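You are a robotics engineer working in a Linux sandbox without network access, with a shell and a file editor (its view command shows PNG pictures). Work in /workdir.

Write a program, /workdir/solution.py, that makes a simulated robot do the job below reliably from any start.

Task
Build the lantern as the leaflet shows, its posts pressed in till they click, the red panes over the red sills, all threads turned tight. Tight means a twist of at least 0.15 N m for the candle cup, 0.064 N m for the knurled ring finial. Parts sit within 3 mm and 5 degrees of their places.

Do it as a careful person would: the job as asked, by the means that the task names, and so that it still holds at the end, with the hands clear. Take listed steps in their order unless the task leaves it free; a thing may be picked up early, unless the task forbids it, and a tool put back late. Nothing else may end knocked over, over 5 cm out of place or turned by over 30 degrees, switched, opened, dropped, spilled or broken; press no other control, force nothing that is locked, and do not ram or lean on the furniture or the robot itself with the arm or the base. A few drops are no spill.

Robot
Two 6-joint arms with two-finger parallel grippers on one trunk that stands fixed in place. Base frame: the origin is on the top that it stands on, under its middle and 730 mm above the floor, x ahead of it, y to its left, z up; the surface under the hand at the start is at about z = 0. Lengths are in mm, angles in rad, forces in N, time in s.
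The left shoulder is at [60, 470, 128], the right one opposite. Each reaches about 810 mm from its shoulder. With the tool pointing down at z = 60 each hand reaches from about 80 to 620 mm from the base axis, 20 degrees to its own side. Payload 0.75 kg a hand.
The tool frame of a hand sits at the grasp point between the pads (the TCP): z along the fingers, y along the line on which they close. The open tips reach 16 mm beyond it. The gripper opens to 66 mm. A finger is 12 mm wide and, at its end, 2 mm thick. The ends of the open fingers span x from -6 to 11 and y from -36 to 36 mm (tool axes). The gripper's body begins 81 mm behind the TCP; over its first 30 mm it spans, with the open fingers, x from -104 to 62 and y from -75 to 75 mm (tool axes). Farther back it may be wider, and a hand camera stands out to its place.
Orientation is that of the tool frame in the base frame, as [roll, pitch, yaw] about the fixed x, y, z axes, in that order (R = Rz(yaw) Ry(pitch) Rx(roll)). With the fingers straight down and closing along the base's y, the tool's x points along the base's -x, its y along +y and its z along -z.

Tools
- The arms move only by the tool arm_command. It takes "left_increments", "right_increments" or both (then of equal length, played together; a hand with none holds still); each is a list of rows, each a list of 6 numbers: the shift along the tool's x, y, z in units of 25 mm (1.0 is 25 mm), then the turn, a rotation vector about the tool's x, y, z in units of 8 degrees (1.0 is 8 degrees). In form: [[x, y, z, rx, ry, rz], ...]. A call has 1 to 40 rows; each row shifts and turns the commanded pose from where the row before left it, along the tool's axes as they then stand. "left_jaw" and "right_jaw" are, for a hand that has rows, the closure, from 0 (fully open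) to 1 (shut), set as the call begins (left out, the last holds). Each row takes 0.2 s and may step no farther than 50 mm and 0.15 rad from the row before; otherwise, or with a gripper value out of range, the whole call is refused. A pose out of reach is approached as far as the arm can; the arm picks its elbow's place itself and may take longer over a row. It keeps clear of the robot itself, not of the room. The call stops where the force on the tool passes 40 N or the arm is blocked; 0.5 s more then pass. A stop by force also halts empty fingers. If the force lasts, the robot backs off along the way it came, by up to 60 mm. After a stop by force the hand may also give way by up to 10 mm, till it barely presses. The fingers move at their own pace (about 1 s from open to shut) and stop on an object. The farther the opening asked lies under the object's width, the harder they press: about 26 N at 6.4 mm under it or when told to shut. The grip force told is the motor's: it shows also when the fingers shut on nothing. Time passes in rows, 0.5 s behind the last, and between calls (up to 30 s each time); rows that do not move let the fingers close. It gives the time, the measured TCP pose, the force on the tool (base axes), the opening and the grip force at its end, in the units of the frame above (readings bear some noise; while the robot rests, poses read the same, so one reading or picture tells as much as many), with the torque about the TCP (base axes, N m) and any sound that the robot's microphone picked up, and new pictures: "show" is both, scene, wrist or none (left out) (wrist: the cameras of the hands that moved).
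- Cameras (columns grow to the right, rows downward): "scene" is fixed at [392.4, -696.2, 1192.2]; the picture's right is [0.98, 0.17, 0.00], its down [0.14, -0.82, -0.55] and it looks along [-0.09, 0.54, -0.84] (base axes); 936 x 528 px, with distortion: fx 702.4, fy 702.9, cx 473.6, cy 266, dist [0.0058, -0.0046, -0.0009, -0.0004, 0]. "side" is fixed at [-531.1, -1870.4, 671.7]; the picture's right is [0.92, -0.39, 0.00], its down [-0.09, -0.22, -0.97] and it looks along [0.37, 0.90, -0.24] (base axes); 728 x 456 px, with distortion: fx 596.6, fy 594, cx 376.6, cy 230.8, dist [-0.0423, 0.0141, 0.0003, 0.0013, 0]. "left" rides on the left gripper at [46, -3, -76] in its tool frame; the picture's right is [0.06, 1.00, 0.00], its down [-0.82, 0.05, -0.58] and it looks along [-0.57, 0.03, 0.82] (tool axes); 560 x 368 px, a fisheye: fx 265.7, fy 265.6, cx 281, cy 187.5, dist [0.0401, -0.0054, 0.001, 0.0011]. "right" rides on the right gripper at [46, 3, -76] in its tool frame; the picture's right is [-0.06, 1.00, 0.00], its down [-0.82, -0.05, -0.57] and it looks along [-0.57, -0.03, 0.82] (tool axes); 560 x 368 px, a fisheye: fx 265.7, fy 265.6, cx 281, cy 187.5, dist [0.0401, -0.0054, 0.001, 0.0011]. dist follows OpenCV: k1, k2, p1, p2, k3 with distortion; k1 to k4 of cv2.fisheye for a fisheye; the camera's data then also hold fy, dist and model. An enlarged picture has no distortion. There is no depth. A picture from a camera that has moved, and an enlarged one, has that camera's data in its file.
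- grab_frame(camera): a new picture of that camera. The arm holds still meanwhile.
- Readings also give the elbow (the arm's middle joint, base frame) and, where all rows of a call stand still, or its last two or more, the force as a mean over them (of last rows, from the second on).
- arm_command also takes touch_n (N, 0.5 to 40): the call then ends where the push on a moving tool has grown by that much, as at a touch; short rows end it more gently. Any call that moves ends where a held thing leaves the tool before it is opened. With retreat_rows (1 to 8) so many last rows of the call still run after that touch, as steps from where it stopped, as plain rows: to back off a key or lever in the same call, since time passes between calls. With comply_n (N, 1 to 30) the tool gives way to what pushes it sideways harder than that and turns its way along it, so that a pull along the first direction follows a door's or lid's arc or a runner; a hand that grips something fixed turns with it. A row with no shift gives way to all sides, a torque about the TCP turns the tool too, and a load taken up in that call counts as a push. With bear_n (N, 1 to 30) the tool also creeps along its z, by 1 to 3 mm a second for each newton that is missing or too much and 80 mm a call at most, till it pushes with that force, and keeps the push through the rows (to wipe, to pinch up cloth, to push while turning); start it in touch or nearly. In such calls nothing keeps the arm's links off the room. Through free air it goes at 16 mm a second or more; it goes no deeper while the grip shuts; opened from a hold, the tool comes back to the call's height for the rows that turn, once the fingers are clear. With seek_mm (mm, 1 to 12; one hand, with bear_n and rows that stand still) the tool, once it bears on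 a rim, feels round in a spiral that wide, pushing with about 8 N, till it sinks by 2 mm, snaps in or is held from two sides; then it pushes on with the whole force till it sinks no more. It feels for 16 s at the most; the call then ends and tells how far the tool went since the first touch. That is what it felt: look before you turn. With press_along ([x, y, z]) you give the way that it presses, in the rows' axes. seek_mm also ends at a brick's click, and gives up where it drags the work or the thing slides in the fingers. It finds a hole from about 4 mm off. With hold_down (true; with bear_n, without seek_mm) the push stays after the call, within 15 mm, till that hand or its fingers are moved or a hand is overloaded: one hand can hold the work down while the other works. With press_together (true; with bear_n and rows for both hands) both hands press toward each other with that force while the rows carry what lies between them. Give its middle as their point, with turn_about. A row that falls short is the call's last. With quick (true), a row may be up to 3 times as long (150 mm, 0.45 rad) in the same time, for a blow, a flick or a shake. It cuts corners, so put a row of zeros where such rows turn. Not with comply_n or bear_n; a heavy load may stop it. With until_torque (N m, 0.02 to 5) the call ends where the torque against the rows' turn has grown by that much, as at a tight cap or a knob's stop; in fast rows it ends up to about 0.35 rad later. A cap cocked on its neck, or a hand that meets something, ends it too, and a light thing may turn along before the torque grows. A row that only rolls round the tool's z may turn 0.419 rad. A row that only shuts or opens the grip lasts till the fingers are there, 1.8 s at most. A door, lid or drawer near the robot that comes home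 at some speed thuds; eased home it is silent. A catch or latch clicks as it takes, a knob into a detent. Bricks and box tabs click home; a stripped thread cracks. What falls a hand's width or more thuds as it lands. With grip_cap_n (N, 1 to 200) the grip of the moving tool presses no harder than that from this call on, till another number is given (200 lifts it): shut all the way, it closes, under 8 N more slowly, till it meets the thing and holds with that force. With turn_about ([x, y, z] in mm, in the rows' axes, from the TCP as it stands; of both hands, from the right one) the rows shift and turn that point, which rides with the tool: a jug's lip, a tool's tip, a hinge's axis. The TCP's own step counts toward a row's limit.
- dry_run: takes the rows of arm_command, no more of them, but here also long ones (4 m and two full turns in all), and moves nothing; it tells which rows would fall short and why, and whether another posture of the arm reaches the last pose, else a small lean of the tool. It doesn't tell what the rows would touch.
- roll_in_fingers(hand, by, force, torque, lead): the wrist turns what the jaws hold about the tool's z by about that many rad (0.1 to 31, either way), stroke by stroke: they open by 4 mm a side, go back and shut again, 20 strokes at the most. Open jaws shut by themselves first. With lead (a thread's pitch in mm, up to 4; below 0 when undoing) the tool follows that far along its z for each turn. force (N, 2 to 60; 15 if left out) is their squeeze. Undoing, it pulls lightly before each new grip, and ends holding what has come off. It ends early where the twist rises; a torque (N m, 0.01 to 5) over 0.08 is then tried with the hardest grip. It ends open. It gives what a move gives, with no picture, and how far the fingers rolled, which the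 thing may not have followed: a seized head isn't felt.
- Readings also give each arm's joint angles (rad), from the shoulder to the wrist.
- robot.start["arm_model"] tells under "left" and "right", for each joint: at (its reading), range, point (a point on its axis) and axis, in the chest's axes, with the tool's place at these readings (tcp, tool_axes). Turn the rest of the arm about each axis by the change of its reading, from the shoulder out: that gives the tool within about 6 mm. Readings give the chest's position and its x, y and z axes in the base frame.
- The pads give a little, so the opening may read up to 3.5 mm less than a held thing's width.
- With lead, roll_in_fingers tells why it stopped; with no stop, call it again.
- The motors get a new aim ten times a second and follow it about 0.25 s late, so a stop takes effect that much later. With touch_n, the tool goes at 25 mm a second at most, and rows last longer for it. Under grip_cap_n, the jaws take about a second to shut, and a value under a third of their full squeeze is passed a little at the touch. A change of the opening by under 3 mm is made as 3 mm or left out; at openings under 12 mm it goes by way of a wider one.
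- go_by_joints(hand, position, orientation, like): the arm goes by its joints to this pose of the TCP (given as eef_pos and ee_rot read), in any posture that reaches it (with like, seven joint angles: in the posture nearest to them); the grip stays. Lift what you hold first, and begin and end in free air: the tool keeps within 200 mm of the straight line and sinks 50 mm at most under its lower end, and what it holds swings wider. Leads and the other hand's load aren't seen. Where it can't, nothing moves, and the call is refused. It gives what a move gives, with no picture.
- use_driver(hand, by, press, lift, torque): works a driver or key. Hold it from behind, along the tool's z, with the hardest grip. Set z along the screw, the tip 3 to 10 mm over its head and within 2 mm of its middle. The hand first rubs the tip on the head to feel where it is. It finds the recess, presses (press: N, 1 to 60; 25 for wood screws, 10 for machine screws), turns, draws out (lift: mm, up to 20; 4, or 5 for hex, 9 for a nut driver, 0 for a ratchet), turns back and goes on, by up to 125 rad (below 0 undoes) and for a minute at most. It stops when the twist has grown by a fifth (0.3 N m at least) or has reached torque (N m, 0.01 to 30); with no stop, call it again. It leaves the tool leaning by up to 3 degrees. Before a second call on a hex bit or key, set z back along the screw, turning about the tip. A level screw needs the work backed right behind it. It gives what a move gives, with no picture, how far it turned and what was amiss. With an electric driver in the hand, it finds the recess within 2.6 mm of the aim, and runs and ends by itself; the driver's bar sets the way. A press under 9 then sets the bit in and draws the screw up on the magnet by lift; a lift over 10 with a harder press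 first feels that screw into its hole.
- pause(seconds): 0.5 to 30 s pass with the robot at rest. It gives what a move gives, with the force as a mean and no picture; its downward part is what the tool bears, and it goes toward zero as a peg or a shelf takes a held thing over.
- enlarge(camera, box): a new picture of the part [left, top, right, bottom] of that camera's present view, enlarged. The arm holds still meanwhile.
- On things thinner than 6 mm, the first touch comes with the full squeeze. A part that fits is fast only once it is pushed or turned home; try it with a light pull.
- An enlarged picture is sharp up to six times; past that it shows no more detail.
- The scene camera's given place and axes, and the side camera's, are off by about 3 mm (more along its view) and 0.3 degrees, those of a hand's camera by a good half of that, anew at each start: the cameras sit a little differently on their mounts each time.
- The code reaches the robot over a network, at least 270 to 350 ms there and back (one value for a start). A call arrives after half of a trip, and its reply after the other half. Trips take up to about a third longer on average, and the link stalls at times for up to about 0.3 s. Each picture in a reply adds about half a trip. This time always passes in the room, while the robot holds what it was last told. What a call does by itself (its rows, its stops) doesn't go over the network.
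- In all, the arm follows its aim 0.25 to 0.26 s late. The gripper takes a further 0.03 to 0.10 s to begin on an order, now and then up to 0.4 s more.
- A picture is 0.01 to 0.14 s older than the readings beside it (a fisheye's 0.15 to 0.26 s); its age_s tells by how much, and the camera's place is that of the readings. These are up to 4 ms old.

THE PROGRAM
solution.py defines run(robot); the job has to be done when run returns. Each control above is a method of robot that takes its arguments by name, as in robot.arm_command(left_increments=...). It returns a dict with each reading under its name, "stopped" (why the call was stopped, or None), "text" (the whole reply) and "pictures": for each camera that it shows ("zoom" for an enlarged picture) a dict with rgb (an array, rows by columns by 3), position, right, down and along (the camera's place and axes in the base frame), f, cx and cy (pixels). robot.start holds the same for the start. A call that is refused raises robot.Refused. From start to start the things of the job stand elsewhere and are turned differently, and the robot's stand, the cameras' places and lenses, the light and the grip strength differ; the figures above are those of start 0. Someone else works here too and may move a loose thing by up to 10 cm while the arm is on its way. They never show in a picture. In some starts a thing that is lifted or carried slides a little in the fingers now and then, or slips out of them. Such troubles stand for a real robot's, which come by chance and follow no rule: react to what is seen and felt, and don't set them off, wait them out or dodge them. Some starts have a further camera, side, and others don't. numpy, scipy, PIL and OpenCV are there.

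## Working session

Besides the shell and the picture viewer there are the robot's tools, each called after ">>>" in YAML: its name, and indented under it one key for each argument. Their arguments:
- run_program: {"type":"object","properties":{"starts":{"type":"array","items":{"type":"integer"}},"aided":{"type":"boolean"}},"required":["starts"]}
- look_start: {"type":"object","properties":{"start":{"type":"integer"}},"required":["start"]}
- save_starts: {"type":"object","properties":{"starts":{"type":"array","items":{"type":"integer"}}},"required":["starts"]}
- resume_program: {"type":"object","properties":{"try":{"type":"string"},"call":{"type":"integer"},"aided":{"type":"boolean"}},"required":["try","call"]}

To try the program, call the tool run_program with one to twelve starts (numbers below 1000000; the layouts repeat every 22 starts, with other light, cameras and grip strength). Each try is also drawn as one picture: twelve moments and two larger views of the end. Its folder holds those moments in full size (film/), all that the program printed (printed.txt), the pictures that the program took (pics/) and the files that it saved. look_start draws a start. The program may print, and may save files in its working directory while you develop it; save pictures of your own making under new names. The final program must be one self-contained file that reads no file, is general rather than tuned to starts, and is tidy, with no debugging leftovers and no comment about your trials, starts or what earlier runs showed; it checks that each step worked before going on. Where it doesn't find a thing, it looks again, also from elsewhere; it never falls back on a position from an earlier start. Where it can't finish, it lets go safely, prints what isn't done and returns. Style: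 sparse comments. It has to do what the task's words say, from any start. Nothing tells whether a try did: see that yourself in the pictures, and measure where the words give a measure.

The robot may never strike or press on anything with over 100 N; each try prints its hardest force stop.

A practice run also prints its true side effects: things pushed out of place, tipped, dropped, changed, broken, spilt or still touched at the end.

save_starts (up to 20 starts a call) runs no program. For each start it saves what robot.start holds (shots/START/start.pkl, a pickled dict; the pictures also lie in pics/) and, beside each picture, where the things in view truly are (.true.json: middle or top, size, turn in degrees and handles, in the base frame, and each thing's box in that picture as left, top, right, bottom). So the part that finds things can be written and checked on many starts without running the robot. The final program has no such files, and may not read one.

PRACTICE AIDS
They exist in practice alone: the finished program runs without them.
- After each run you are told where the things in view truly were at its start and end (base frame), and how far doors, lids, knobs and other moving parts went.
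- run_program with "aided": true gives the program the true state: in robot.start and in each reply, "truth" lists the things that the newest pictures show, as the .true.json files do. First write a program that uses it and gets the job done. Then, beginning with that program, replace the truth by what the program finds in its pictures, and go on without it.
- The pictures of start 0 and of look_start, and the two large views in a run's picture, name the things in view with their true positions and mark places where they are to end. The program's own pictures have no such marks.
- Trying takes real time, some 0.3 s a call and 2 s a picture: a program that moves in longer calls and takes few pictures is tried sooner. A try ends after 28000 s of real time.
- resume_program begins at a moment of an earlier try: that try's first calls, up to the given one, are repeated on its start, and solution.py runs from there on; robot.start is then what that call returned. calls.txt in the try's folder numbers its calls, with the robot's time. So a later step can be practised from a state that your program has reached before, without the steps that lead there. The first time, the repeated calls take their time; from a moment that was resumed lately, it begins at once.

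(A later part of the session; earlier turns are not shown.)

>>> run_program:
  starts: [14]
  aided: true

```text
start 14: the program ran to its end; ended at 12 s after 15 calls; force stops 0; side effects: none; picture: runs/004_start14/film.png
truly, at the start (base frame, mm): red glass pane middle [251.0, -194.0, 60.0], turned -93.0 degrees; brass flower panel middle [247.0, -283.0, 60.0], turned -93.0 degrees; red glass pane middle [326.0, -197.0, 60.0], turned -93.0 degrees; brass flower panel middle [322.0, -287.0, 60.0], turned -93.0 degrees; red glass pane middle [401.0, -200.0, 60.0], turned -93.0 degrees; brass flower panel middle [397.0, -290.0, 60.0], turned -93.0 degrees; pillar candle middle [177.0, -339.0, 33.0], turned -163.0 degrees; crown ring middle [438.0, 176.0, 15.0], turned -93.0 degrees; lantern dome middle [480.0, 387.0, 57.0], turned 107.0 degrees; fluted post middle [244.0, 172.0, 73.0], turned -93.0 degrees; fluted post middle [247.0, 232.0, 73.0], turned -93.0 degrees; fluted post middle [250.0, 292.0, 73.0], turned -93.0 degrees; fluted post middle [309.0, 169.0, 73.0], turned -93.0 degrees; fluted post middle [312.0, 229.0, 73.0], turned -93.0 degrees; fluted post middle [315.0, 289.0, 73.0], turned -93.0 degrees; candle cup middle [186.0, 306.0, 15.0], turned -167.0 degrees
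truly, at the end (base frame, mm): red glass pane middle [251.0, -194.0, 60.0], turned -93.0 degrees; brass flower panel middle [247.0, -283.0, 60.0], turned -93.0 degrees; red glass pane middle [326.0, -197.0, 60.0], turned -93.0 degrees; brass flower panel middle [322.0, -287.0, 60.0], turned -93.0 degrees; red glass pane middle [401.0, -200.0, 60.0], turned -93.0 degrees; brass flower panel middle [397.0, -290.0, 60.0], turned -93.0 degrees; pillar candle middle [177.0, -339.0, 33.0], turned -163.0 degrees; crown ring middle [438.0, 176.0, 15.0], turned -93.0 degrees; lantern dome middle [480.0, 387.0, 57.0], turned 107.0 degrees; fluted post middle [244.0, 172.0, 73.0], turned -93.0 degrees; fluted post middle [247.0, 232.0, 73.0], turned -93.0 degrees; fluted post middle [250.0, 292.0, 73.0], turned -93.0 degrees; fluted post middle [309.0, 169.0, 73.0], turned -93.0 degrees; fluted post middle [312.0, 229.0, 73.0], turned -93.0 degrees; fluted post middle [315.0, 289.0, 73.0], turned -93.0 degrees; candle cup middle [186.0, 306.0, 15.0], turned -167.0 degrees
.04]
left_grip_width: 66.0
left_grasp_force: 0.1
left_joint angles: [0.981, -0.063, 0.0, 1.37, -0.002, 1.848, 0.977]
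left_elbow: [82.8, 435.9, 431.0]
right_eef_pos: [219.9, -314.7, 285.1]
right_ee_rot: [-3.131, -0.007, 3.141]
right_contact_force: [1.6, 2.7, 2.8]
right_mean force: [2.02, 2.62, 2.26]
right_torque: [0.12, -0.06, 0.01]
right_grip_width: 66.0
right_grasp_force: 0.0
right_joint angles: [0.773, -0.422, 0.0, 1.796, -0.002, 1.78, 0.771]
right_elbow: [10.8, -518.2, 425.9]
left joints allow a turn about the tool's z of: [4.014, -1.92]
right joints allow a turn about the tool's z of: [2.269, -3.665]
chest position: [-0.1, 0.0, 128.2]
chest axes: [[1.0, 0.0, 0.0], [0.0, 1.0, 0.0], [0.0, 0.0, 1.0]]
clock: 5.3
left_eef_pos: [242.6, 198.1, 309.8]
left_ee_rot: [3.129, -0.005, 3.14]
left_contact_force: [3.1, -3.1, 1.0]
left_mean force: [3.06, -3.42, 2.04]
left_torque: [-0.13, -0.02, 0.0]
left_grip_width: 66.0
left_grasp_force: 0.0
left_joint angles: [0.981, -0.063, 0.0, 1.37, -0.002, 1.848, 0.977]
left_elbow: [82.8, 435.9, 431.0]
right_eef_pos: [219.9, -314.7, 285.1]
right_ee_rot: [-3.131, -0.007, 3.141]
right_contact_force: [2.8, 2.5, 2.5]
right_mean force: [2.03, 2.77, 2.18]
right_torque: [0.1, -0.09, 0.0]
right_grip_width: 66.0
right_grasp_force: 0.1
right_joint angles: [0.773, -0.422, 0.0, 1.796, -0.002, 1.78, 0.771]
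right_elbow: [10.8, -518.2, 425.9]
left joints allow a turn about the tool's z of: [4.014, -1.92]
right joints allow a turn about the tool's z of: [2.269, -3.665]
chest position: [-0.1, 0.0, 128.2]
chest axes: [[1.0, 0.0, 0.0], [0.0, 1.0, 0.0], [0.0, 0.0, 1.0]]
10.53 times; it has an f, cx and cy of its own
{'position': array([-164.3, -366.6,  855.2]), 'right': array([ 0.6709, -0.7416,  0.    ]), 'down': array([-0.6021, -0.5447, -0.5838]), 'along': array([ 0.4329,  0.3917, -0.8119]), 'f': 6319.2, 'cx': 2030.9, 'cy': 798.7, 'age_s': 0.112, 'rgb': (526, 936, 3)}
2.75 times; it has an f, cx and cy of its own
{'position': array([197.2, 195.4, 386. ]), 'right': array([-0.0575,  0.9983,  0.0116]), 'down': array([0.82  , 0.0405, 0.571 ]), 'along': array([ 0.5695,  0.0424, -0.8209]), 'f': 730.9, 'cx': 249.7, 'cy': 433.8, 'age_s': 0.19, 'rgb': (560, 560, 3)}
0.49 times; it has an f, cx and cy of its own
{'position': array([197.2, 195.4, 386. ]), 'right': array([-0.0575,  0.9983,  0.0116]), 'down': array([0.82  , 0.0405, 0.571 ]), 'along': array([ 0.5695,  0.0424, -0.8209]), 'f': 130.5, 'cx': 279.8, 'cy': 279.8, 'age_s': 0.191, 'rgb': (560, 560, 3)}
```

```bash
cd /workdir; ls runs/004_start14 runs/004_start14/*/; head -c 1800 runs/004_start14/printed.txt; cat runs/004_start14/calls.txt | cut -c1-200; python3 -c "
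import cv2,glob,numpy as np
fs=sorted(glob.glob('runs/004_start14/pics/*zoom*.png'))
print([(f[-14:],cv2.imread(f).shape) for f in fs])
def fit(im,w,h):
    s=min(w/im.shape[1],h/im.shape[0]); o=np.zeros((h,w,3),np.uint8); r=cv2.resize(im,None,fx=s,fy=s,interpolation=cv2.INTER_AREA); o[:r.shape[0],:r.shape[1]]=r[:h,:w]; return o
ims=[fit(cv2.imread(f),800,720) for f in fs]
cv2.imwrite('v/a.png',np.vstack([np.hstack(ims[:2]),np.hstack(ims[2:4])]))
cv2.imwrite('v/b.png',np.vstack([np.hstack(ims[4:6]),np.hstack(ims[6:8])]))
"
```

```text
runs/004_start14:
calls.txt
film
film.png
pics
printed.txt
solution.py

runs/004_start14/film/:
00_0s.png
01_0s.png
02_2s.png
03_2s.png
04_2s.png
05_2s.png
06_8s.png
07_8s.png
08_8s.png
09_8s.png
10_12s.png
11_12s.png

runs/004_start14/pics/:
000_left.json
000_left.png
000_right.json
000_right.png
000_scene.json
000_scene.png
000_side.json
000_side.png
001_left.json
001_left.png
001_right.json
001_right.png
001_scene.json
001_scene.png
004_zoom.json
004_zoom.png
005_zoom.json
005_zoom.png
006_zoom.json
006_zoom.png
007_zoom.json
007_zoom.png
008_zoom.json
008_zoom.png
010_zoom.json
010_zoom.png
011_zoom.json
011_zoom.png
012_zoom.json
012_zoom.png
013_zoom.json
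013_zoom.png
014_zoom.json
014_zoom.png
015_zoom.json
015_zoom.png
016_zoom.json
016_zoom.png
['Refused', 'start']
dict_keys(['stopped', 'text', 'clock', 'left_eef_pos', 'left_ee_rot', 'left_contact_force', 'left_torque', 'left_grip_width', 'left_grasp_force', 'left_joint angles', 'left_elbow', 'right_eef_pos', 'right_ee_rot', 'right_contact_force', 'right_torque', 'right_grip_width', 'right_grasp_force', 'right_joint angles', 'right_elbow', 'chest position', 'chest axes', 'truth', 'pictures', 'arm_model'])
[{'name': 'red glass pane', 'centre': [251.0, -194.0, 60.0], 'size': [58.0, 2.0, 100.0], 'yaw': -93.0, 'tilt': 2, 'foot_top_z': [10.0, 110.0]}, {'name': 'brass flower panel', 'centre': [247.0, -283.0, 60.0], 'size': [58.0, 2.0, 100.0], 'yaw': -93.0, 'tilt': 2, 'foot_top_z': [10.0, 110.0]}, {'name': 'red glass pane', 'centre': [326.0, -197.0, 60.0], 'size': [58.0, 2.0, 100.0], 'yaw': -93.0, 'tilt': 2, 'foot_top_z': [10.0, 110.0]}, {'name': 'brass flower panel', 'centre': [322.0, -287.0, 60.0], 'size': [58.0, 2.0, 100.0], 'yaw': -93.0, 'tilt': 2, 'foot_top_z': [10.0, 110.0]}, {'name': 'red glass pane', 'centre': [401.0, -200.0, 60.0], 'size': [58.0, 2.0, 100.0], 'yaw': -93.0, 'tilt': 2, 'foot_top_z': [10.0, 110.0]}, {'name': 'brass flower panel', 'centre': [397.0, -290.0, 60.0], 'size': [58.0, 2.0, 100.0], 'yaw': -93.0, 'tilt': 2, 'foot_top_z': [10.0, 110.0]}, {'name': 'pillar candle', 'centre': [177.0, -339.0, 33.0], 'size': [36.0, 36.0, 46.0], 'yaw': -163.0, 'tilt': 0, 'foot_top_z': [10.0, 56.0]}, {'name': 'crown ring', 'centre': [438.0, 176.0, 15.0], 'size': [156.0, 137.0, 9.0], 'yaw': -93.0, 'tilt': 0, 'foot_top_z': [10.0, 19.0]}, {'name': 'lantern dome', 'centre': [480.0, 387.0, 57.0], 'size': [148.0, 128.0, 93.0], 'yaw': 107.0, 'tilt': 0, 'foot_top_z': [10.0, 103.0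]}, {'name': 'fluted post', 'centre': [244.0, 172.0, 73.0], 'size': [21.0, 21.0, 125.0], 'ya1 2.3 s arm_command
2 4.1 s arm_command
3 5.3 s arm_command
4 5.7 s enlarge
5 6.2 s enlarge
6 6.7 s enlarge
7 7.2 s enlarge
8 7.7 s enlarge
9 8.2 s enlarge
10 8.7 s enlarge
11 9.3 s enlarge
12 9.9 s enlarge
13 10.4 s enlarge
14 10.9 s enlarge
15 11.4 s enlarge
[('s/004_zoom.png', (526, 936, 3)), ('s/005_zoom.png', (526, 936, 3)), ('s/006_zoom.png', (526, 936, 3)), ('s/007_zoom.png', (526, 936, 3)), ('s/008_zoom.png', (526, 936, 3)), ('s/010_zoom.png', (526, 936, 3)), ('s/011_zoom.png', (526, 936, 3)), ('s/012_zoom.png', (526, 936, 3)), ('s/013_zoom.png', (526, 936, 3)), ('s/014_zoom.png', (526, 936, 3)), ('s/015_zoom.png', (560, 560, 3)), ('s/016_zoom.png', (560, 560, 3))]
```

View /workdir/v/a.png

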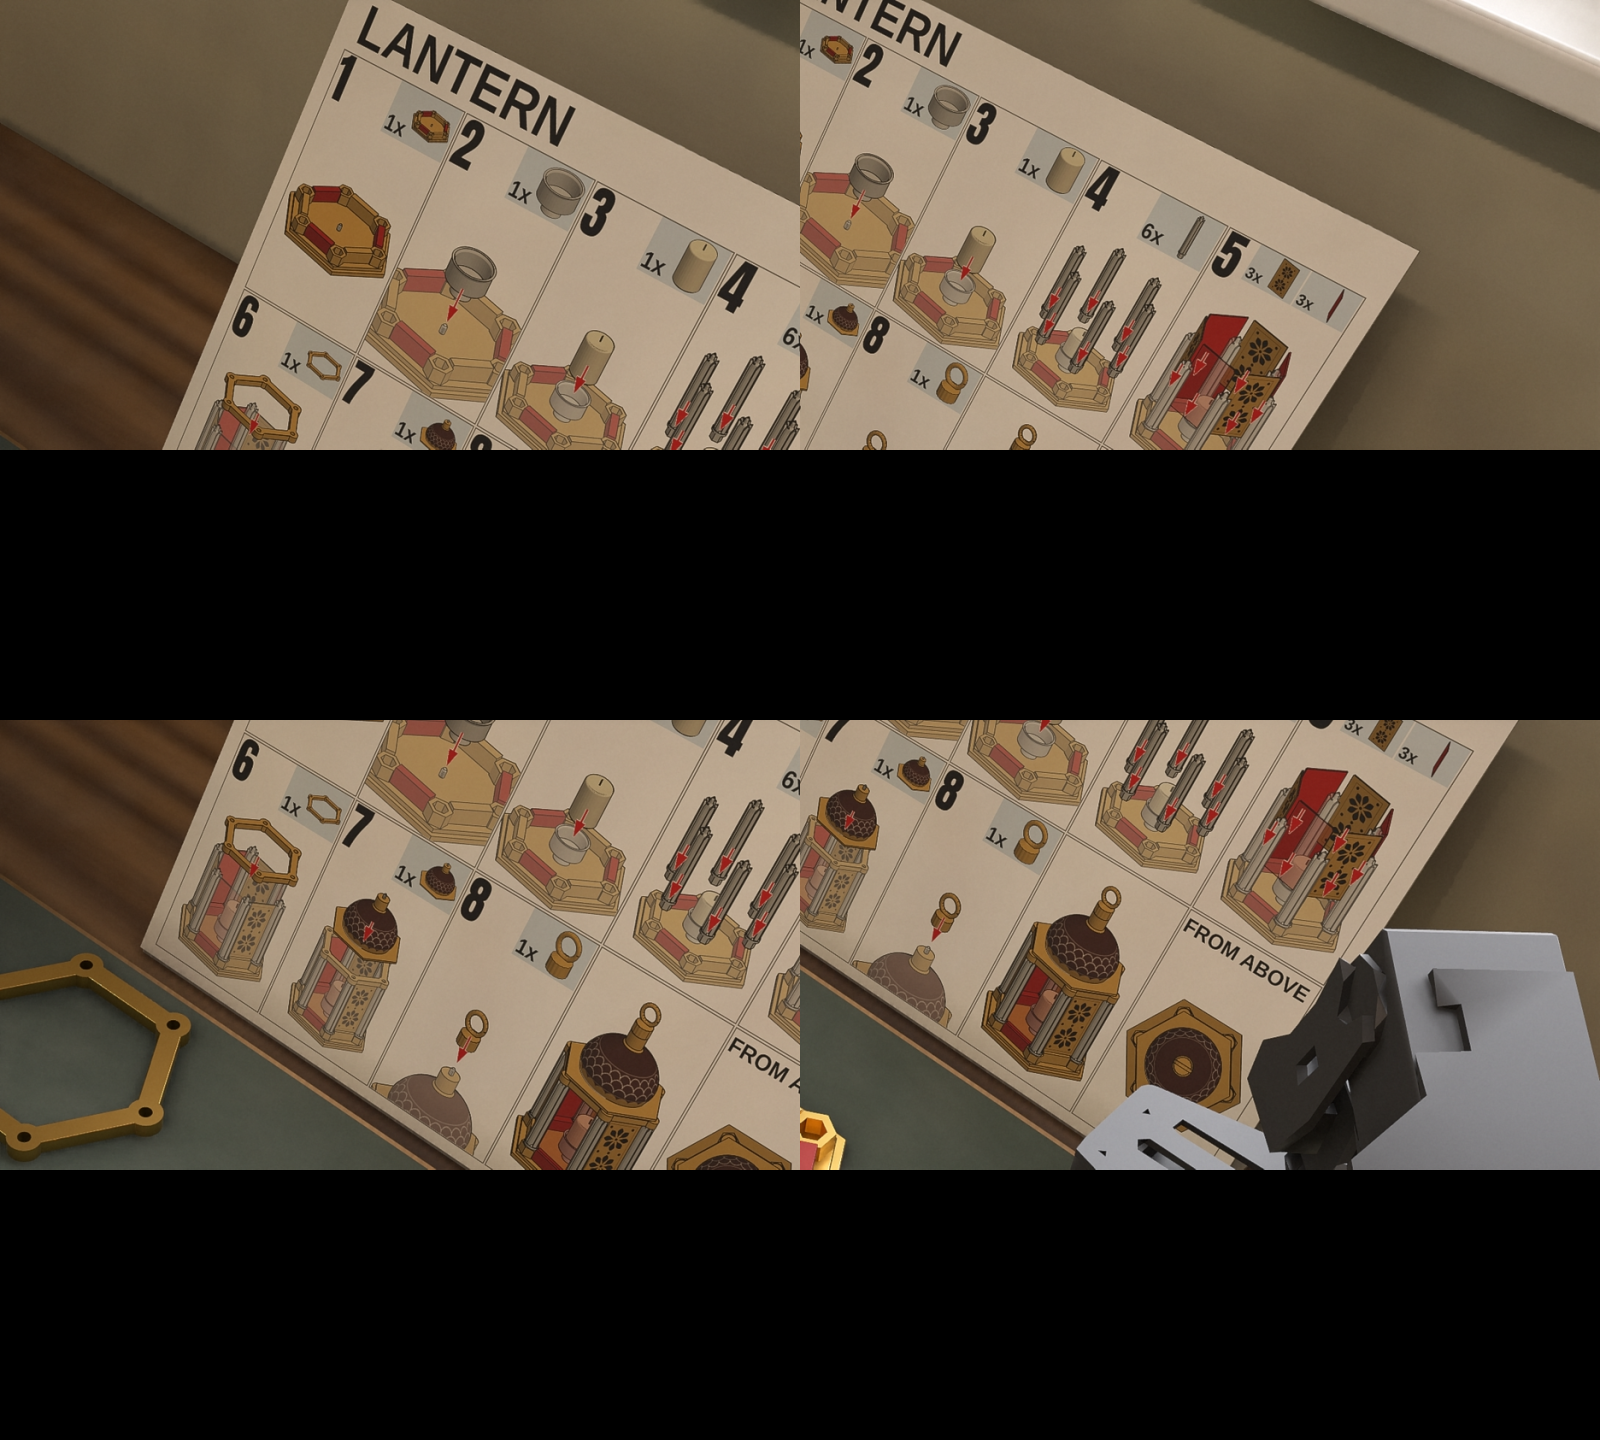

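View /workdir/v/b.png

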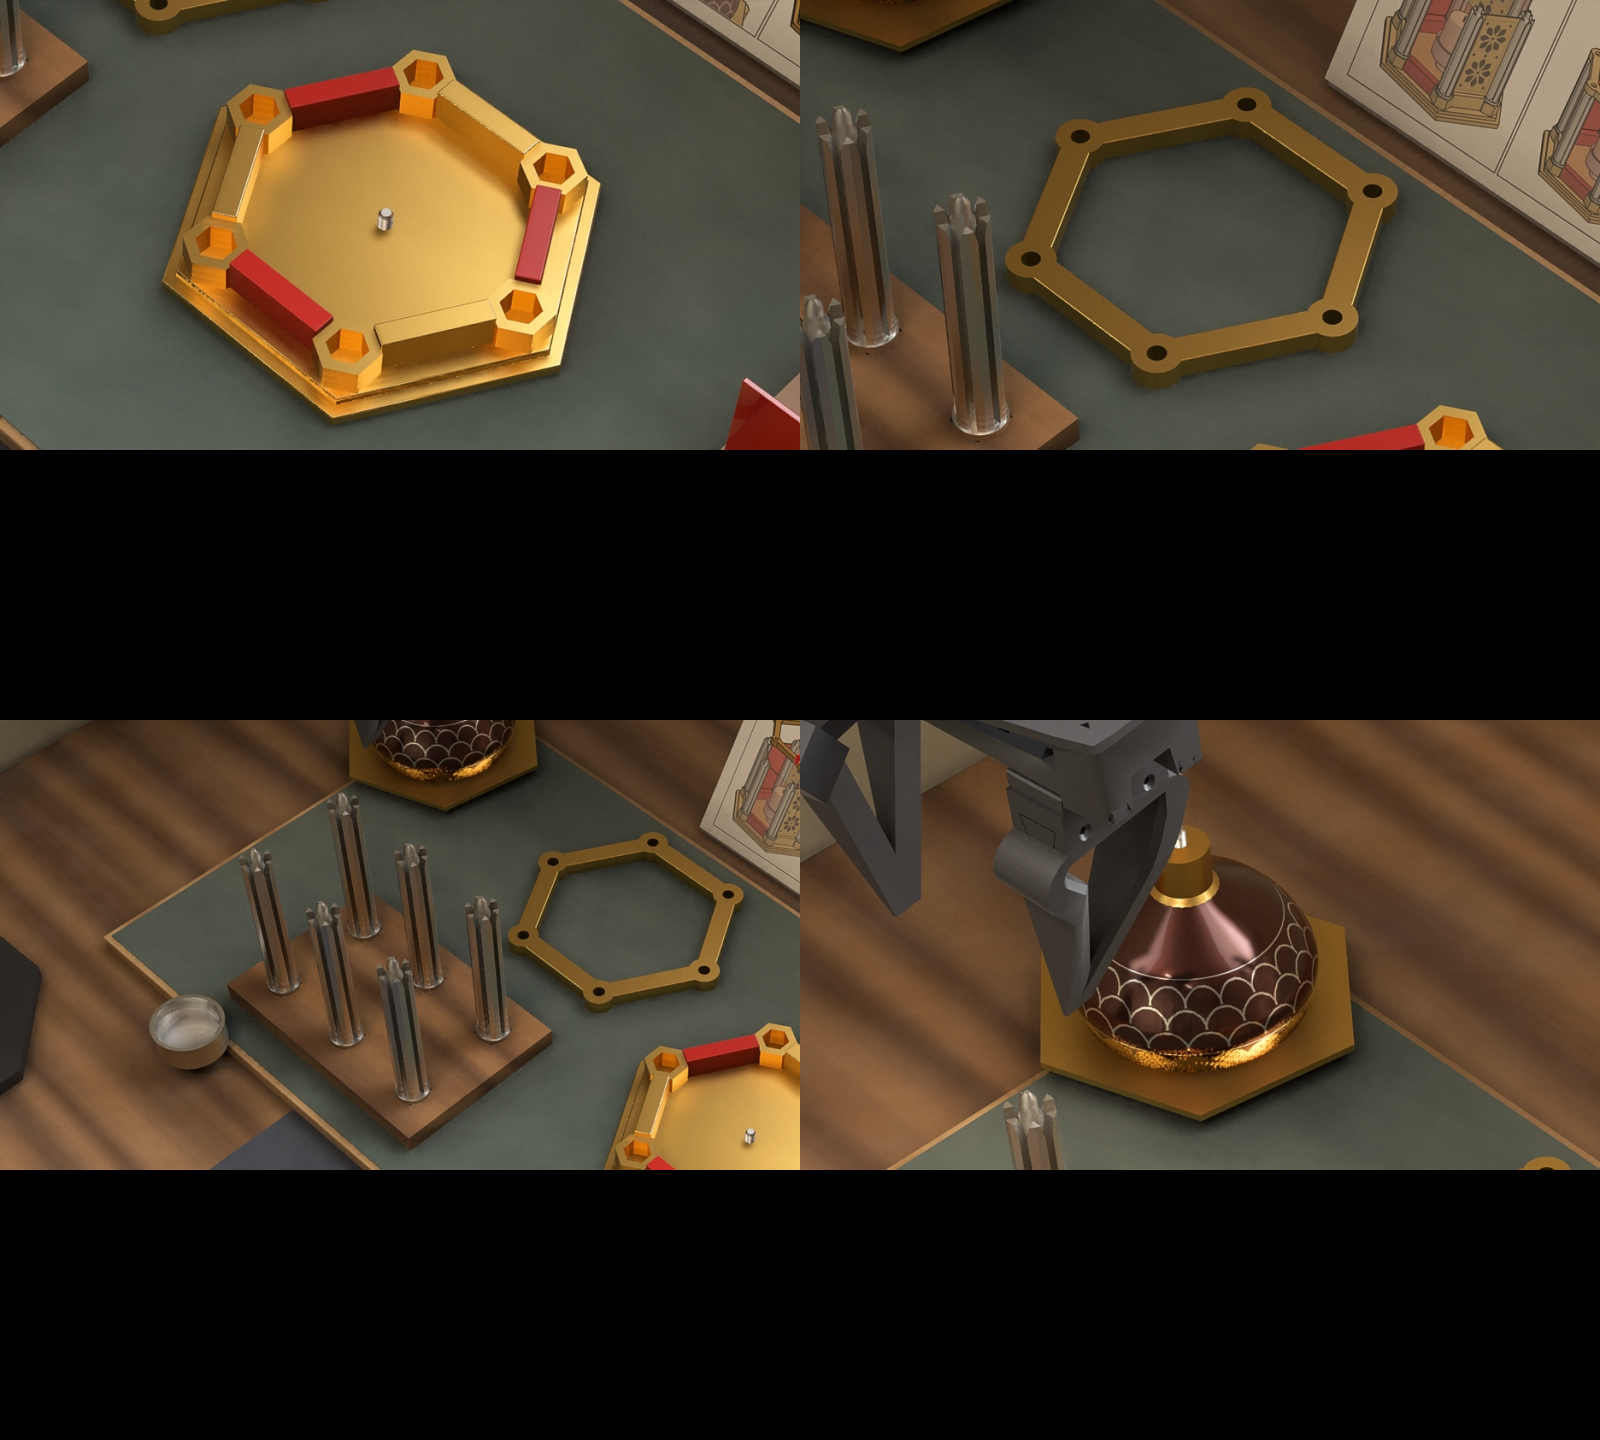

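```bash
cd /workdir; cat > mont.py <<'E'
import cv2,glob,numpy as np,sys
def fit(im,w,h):
    s=min(w/im.shape[1],h/im.shape[0]); o=np.zeros((h,w,3),np.uint8); r=cv2.resize(im,None,fx=s,fy=s,interpolation=cv2.INTER_AREA if s<1 else cv2.INTER_CUBIC); o[:min(h,r.shape[0]),:min(w,r.shape[1])]=r[:h,:w]; return o
def mont(out,ims,cols=2,w=None,h=None,labels=None):
    if labels is None: labels=[f.split('/')[-1][:-4] if isinstance(f,str) else '' for f in ims]
    ims=[cv2.imread(f) if isinstance(f,str) else f for f in ims]
    w=w or max(i.shape[1] for i in ims); h=h or int(max(i.shape[0]*w/i.shape[1] for i in ims))
    ims=[fit(i,w,h) for i in ims]
    for i,l in zip(ims,labels): cv2.putText(i,str(l),(4,16),0,.5,(0,255,255),1)
    while len(ims)%cols: ims.append(np.zeros_like(ims[0]))
    cv2.imwrite(out,np.vstack([np.hstack(ims[k:k+cols]) for k in range(0,len(ims),cols)]))
if __name__=='__main__':
    mont(sys.argv[1],sys.argv[4:],int(sys.argv[2]),int(sys.argv[3]))
E
cd runs/004_start14/pics; python3 ../../../mont.py ../../../v/a.png 2 800 013_zoom.png 014_zoom.png 001_left.png 001_right.png; grep -n "eef_pos\|ee_rot" ../printed.txt | cut -c1-200 | tail -12
```

```text
6:left_ee_rot: [3.129, -0.005, 3.14]
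13:right_eef_pos: [220.1, -313.9, 285.3]
14:right_ee_rot: [-3.133, -0.007, -3.14]
25:dict_keys(['stopped', 'text', 'clock', 'left_eef_pos', 'left_ee_rot', 'left_contact_force', 'left_torque', 'left_grip_width', 'left_grasp_force', 'left_joint angles', 'left_elbow', 'right_eef_pos',
27:left_eef_pos: [242.7, 198.1, 309.8]
28:left_ee_rot: [3.129, -0.005, 3.14]
36:right_eef_pos: [219.9, -314.7, 285.1]
37:right_ee_rot: [-3.131, -0.007, 3.141]
50:left_eef_pos: [242.6, 198.1, 309.8]
51:left_ee_rot: [3.129, -0.005, 3.14]
59:right_eef_pos: [219.9, -314.7, 285.1]
60:right_ee_rot: [-3.131, -0.007, 3.141]
```

View /workdir/v/a.png

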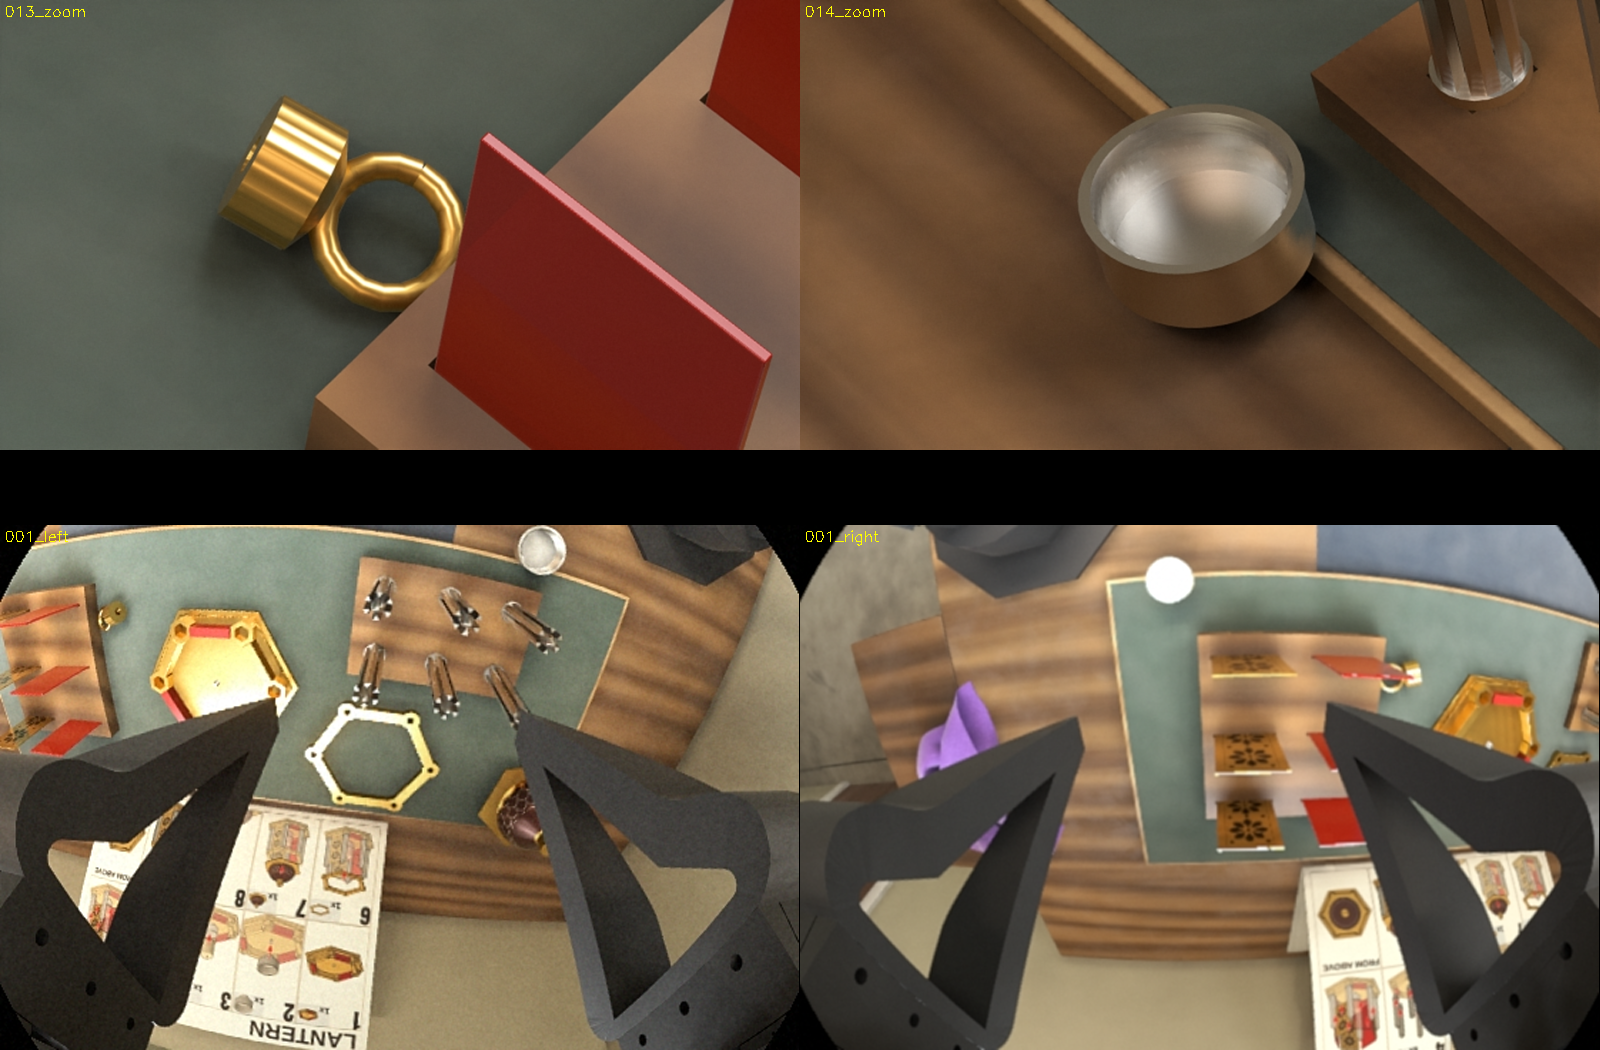

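```bash
cd /workdir; df -h . | tail -1; mkdir -p src; cat > src/a_core.py <<'E'
import time

import cv2
import numpy as np
from scipy import ndimage, optimize
from scipy.spatial.transform import Rotation

DEG = np.pi / 180
EX, EY, EZ = np.eye(3)
JOINTS = [0, 1, 3, 4, 5, 6]


# ---------------------------------------------------------------- geometry

def rot(v):
    return Rotation.from_rotvec(v).as_matrix()


def rotvec(R):
    return Rotation.from_matrix(R).as_rotvec()


def rz(a):
    return rot(EZ * a)


def pose(R=None, p=(0, 0, 0)):
    T = np.eye(4)
    if R is not None:
        T[:3, :3] = R
    T[:3, 3] = p
    return T


def shift(x=0.0, y=0.0, z=0.0):
    return pose(None, (x, y, z))


def inv(T):
    return pose(T[:3, :3].T, -T[:3, :3].T @ T[:3, 3])


def apply(T, P):
    return np.asarray(P, float) @ T[:3, :3].T + T[:3, 3]


def unit(v):
    v = np.asarray(v, float)
    return v / np.maximum(np.linalg.norm(v, axis=-1, keepdims=True), 1e-12)


def wrap(a, period=2 * np.pi):
    return (a + period / 2) % period - period / 2


def heading(v):
    return np.arctan2(v[1], v[0])


def polar(r, a, z=0.0):
    return np.stack(np.broadcast_arrays(r * np.cos(a), r * np.sin(a), z), -1).astype(float)


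def down(yaw=0.0, lean=0.0):
    """Tool axes with the fingers down; the camera looks toward yaw, and lean tips the fingers that way."""
    return rz(yaw) @ rot(EY * (np.pi - lean))


def between(A, B, t):
    R = rot(t * rotvec(B[:3, :3] @ A[:3, :3].T)) @ A[:3, :3]
    return pose(R, A[:3, 3] + t * (B[:3, 3] - A[:3, 3]))


def gap(A, B):
    """Shift and turn, in base axes, that take pose A to pose B."""
    return np.r_[B[:3, 3] - A[:3, 3], rotvec(B[:3, :3] @ A[:3, :3].T)]


def moved(T, d):
    return pose(rot(d[3:]) @ T[:3, :3], T[:3, 3] + d[:3])


class Chain:
    """Kinematics of one arm."""

    def __init__(self, model, chest):
        self.q0 = np.array(model['at'])[JOINTS]
        self.points = apply(chest, np.array(model['point'])[JOINTS])
        self.axes = unit(np.array(model['axis'])[JOINTS] @ chest[:3, :3].T)
        self.limits = np.array(model['range'])[JOINTS]
        axes = Rotation.from_matrix(np.array(model['tool_axes']).T).as_matrix()
        self.tool = chest @ pose(axes, model['tcp'])

    def frames(self, q):
        turns = Rotation.from_rotvec(self.axes * (q - self.q0)[:, None]).as_matrix()
        R, p, points, axes = np.eye(3), np.zeros(3), [], []
        for turn, point, axis in zip(turns, self.points, self.axes):
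            points.append(R @ point + p)
            axes.append(R @ axis)
            p = p + R @ (point - turn @ point)
            R = R @ turn
        return pose(R, p) @ self.tool, np.array(points), np.array(axes)

    def fk(self, q):
        return self.frames(q)[0]

    def jacobian(self, q):
        T, points, axes = self.frames(q)
        return T, np.vstack([np.cross(axes, T[:3, 3] - points).T, axes.T])

    def ik(self, goal, q):
        q = np.array(q, float)
        w = np.array([1, 1, 1, 200, 200, 200.0])
        for _ in range(60):
            T, J = self.jacobian(q)
            e, J = gap(T, goal) * w, J * w[:, None]
            if np.abs(e).max() < 1e-3:
                return q
            step = np.linalg.solve(J.T @ J + np.eye(6), J.T @ e)
            q += step * min(1, 0.4 / max(np.abs(step).max(), 1e-9))
        return None
E
cat > rec.py <<'E'

class Recorder:
    def __init__(self, robot):
        import pickle
        self._r=robot; self.start=robot.start; self.Refused=robot.Refused; self._n=0; self._p=pickle
        self._f=open('log.pkl','wb'); self._dump('start',{},robot.start,0); self.note=None
    def _dump(self,name,kw,r,dt):
        r=dict(r)
        if r.get('pictures'):
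            r['pictures']={c:{**p,'rgb':cv2.imencode('.jpg',np.ascontiguousarray(p['rgb'][...,::-1]),[cv2.IMWRITE_JPEG_QUALITY,97,cv2.IMWRITE_JPEG_SAMPLING_FACTOR,cv2.IMWRITE_JPEG_SAMPLING_FACTOR_444])[1].tobytes()} for c,p in r['pictures'].items()}
        self._p.dump(dict(n=self._n,name=name,kw=kw,r=r,dt=dt,note=getattr(self,'note',None) if self._n else None),self._f); self._f.flush()
    def __getattr__(self,name):
        if name=='note': return None
        f=getattr(self._r,name)
        def g(**kw):
            t=time.time(); r=f(**kw); self._n+=1; self._dump(name,kw,r,time.time()-t); return r
        return g
E
cat > lg.py <<'E'
import pickle,cv2,numpy as np,glob
def load(run):
    f=glob.glob(f'/workdir/runs/{run}*/**/log.pkl',recursive=True)[0] if not str(run).endswith('pkl') else run
    out=[]
    with open(f,'rb') as h:
        while True:
            try: out.append(pickle.load(h))
            except EOFError: break
    return out
def pic(e,c=None):
    ps=e['r']['pictures']; p=dict(ps[c or list(ps)[0]])
    p['rgb']=cv2.imdecode(np.frombuffer(p['rgb'],np.uint8),1)[...,::-1].copy(); return p
E
cat > exp1.py <<'E'

def rd(r,h): return pose(Rotation.from_euler('xyz',r[h+'_ee_rot']).as_matrix(),r[h+'_eef_pos'])
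def rows_to(A,B,mm=20,rad=0.1):
    g=gap(A,B); n=int(max(1,np.ceil(np.linalg.norm(g[:3])/mm),np.ceil(np.linalg.norm(g[3:])/rad)))
    out=[];P=A
    for i in range(1,n+1):
        Q=between(A,B,i/n); D=inv(P)@Q; out.append([float(x) for x in np.r_[D[:3,3]/25,rotvec(D[:3,:3])/(8*DEG)]]); P=Q
    return out
def run(robot):
    robot=Recorder(robot)
    s=robot.start
    cmd={h:rd(s,h) for h in('left','right')}
    def go(h,T,**kw):
        rows=rows_to(cmd[h],T)+[[0]*6]; cmd[h]=T
        robot.note=('go',h,T)
        return robot.arm_command(**{h+'_increments':rows},**kw)
    go('right',pose(down(),[250,-300,260]))
    T0=pose(down(-0.5),[370,60,200])
    go('left',T0)
    r=robot.dry_run(left_increments=[[0]*6]); print(r)
    ch=Chain(s['arm_model']['left'],pose(np.array(s['chest axes']).T,s['chest position']))
    q0=ch.ik(T0,ch.q0)
    for j in range(6):
        for d in (.004,.008,.012,.016,.03,.06,.05,.04,.03,.02,.01,0,-.01,-.03,0):
            q=q0.copy(); q[j]+=d
            go('left',ch.fk(q))
    for yaw,lean,p in [(-.5,0,[370,60,200]),(-.5,0,[370,20,120]),(-1.2,0,[390,20,120]),(0,0,[370,-20,120]),(.6,0,[370,-20,120]),(-.8,.5,[380,20,120]),(-.8,-.3,[400,0,150]),(0,0,[400,170,200]),(0,0,[440,170,100]),(0,0,[440,170,220]),(0,0,[270,230,220]),(0,0,[270,230,170]),(0,0,[270,230,220]),(0,0,[450,380,220]),(0,0,[450,380,150]),(0,0,[450,380,250]),(0,0,[370,200,300])]:
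        go('left',pose(down(yaw,lean),p),show='wrist')
        robot.enlarge(camera='left',box=[180,0,380,200])
E
cat src/a_core.py rec.py exp1.py > solution.py
```

```text
/dev/vda        252G  1.5G   80G   2% /
```

>>> run_program:
  starts: [14]

```text
start 14: the program ran to its end; ended at 171 s after 127 calls; force stops 0; side effects: none; picture: runs/005_start14/film.png
truly, at the start (base frame, mm): red glass pane middle [251.0, -194.0, 60.0], turned -93.0 degrees; brass flower panel middle [247.0, -283.0, 60.0], turned -93.0 degrees; red glass pane middle [326.0, -197.0, 60.0], turned -93.0 degrees; brass flower panel middle [322.0, -287.0, 60.0], turned -93.0 degrees; red glass pane middle [401.0, -200.0, 60.0], turned -93.0 degrees; brass flower panel middle [397.0, -290.0, 60.0], turned -93.0 degrees; pillar candle middle [177.0, -339.0, 33.0], turned -163.0 degrees; crown ring middle [438.0, 176.0, 15.0], turned -93.0 degrees; lantern dome middle [480.0, 387.0, 57.0], turned 107.0 degrees; fluted post middle [244.0, 172.0, 73.0], turned -93.0 degrees; fluted post middle [247.0, 232.0, 73.0], turned -93.0 degrees; fluted post middle [250.0, 292.0, 73.0], turned -93.0 degrees; fluted post middle [309.0, 169.0, 73.0], turned -93.0 degrees; fluted post middle [312.0, 229.0, 73.0], turned -93.0 degrees; fluted post middle [315.0, 289.0, 73.0], turned -93.0 degrees; candle cup middle [186.0, 306.0, 15.0], turned -167.0 degrees
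truly, at the end (base frame, mm): red glass pane middle [251.0, -194.0, 60.0], turned -93.0 degrees; brass flower panel middle [247.0, -283.0, 60.0], turned -93.0 degrees; red glass pane middle [326.0, -197.0, 60.0], turned -93.0 degrees; brass flower panel middle [322.0, -287.0, 60.0], turned -93.0 degrees; red glass pane middle [401.0, -200.0, 60.0], turned -93.0 degrees; brass flower panel middle [397.0, -290.0, 60.0], turned -93.0 degrees; pillar candle middle [177.0, -339.0, 33.0], turned -163.0 degrees; crown ring middle [446.0, 235.0, 15.0], turned -93.0 degrees; lantern dome middle [476.0, 387.0, 57.0], turned 108.0 degrees; fluted post middle [244.0, 172.0, 73.0], turned -93.0 degrees; fluted post middle [247.0, 232.0, 73.0], turned -93.0 degrees; fluted post middle [250.0, 292.0, 73.0], turned -93.0 degrees; fluted post middle [309.0, 169.0, 73.0], turned -93.0 degrees; fluted post middle [301.0, 236.0, 75.0], turned -97.0 degrees; fluted post middle [306.0, 287.0, 74.0], turned -90.0 degrees; candle cup middle [186.0, 306.0, 15.0], turned -167.0 degrees
{'stopped': None, 'text': 'every row is in reach', 'every row is in reach': '', 'pictures': {}}
```

```bash
cd /workdir; ls runs/005_start14; cat > t1.py <<'E'
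from lg import *; from mont import *
import sys; sys.path.insert(0,'src')
from a_core import *
L=load('005')
print('call dt',np.median([e['dt'] for e in L if not e['r'].get('pictures')]), np.median([e['dt'] for e in L[1:] if e['r'].get('pictures')]))
ims=[];lab=[]
for e in L[1:]:
    if e['name']=='arm_command' and e['r'].get('pictures'):
        ims.append(pic(e)['rgb'][...,::-1]); lab.append(f"{e['n']} {e['r']['left_eef_pos']} {e['r']['left_contact_force']}")
mont('v/a.png',ims,4,480,labels=lab)
E
python3 t1.py
```

```text
calls.txt
film
film.png
log.pkl
pics
printed.txt
solution.py
call dt 0.8041977882385254 1.7451225519180298
```

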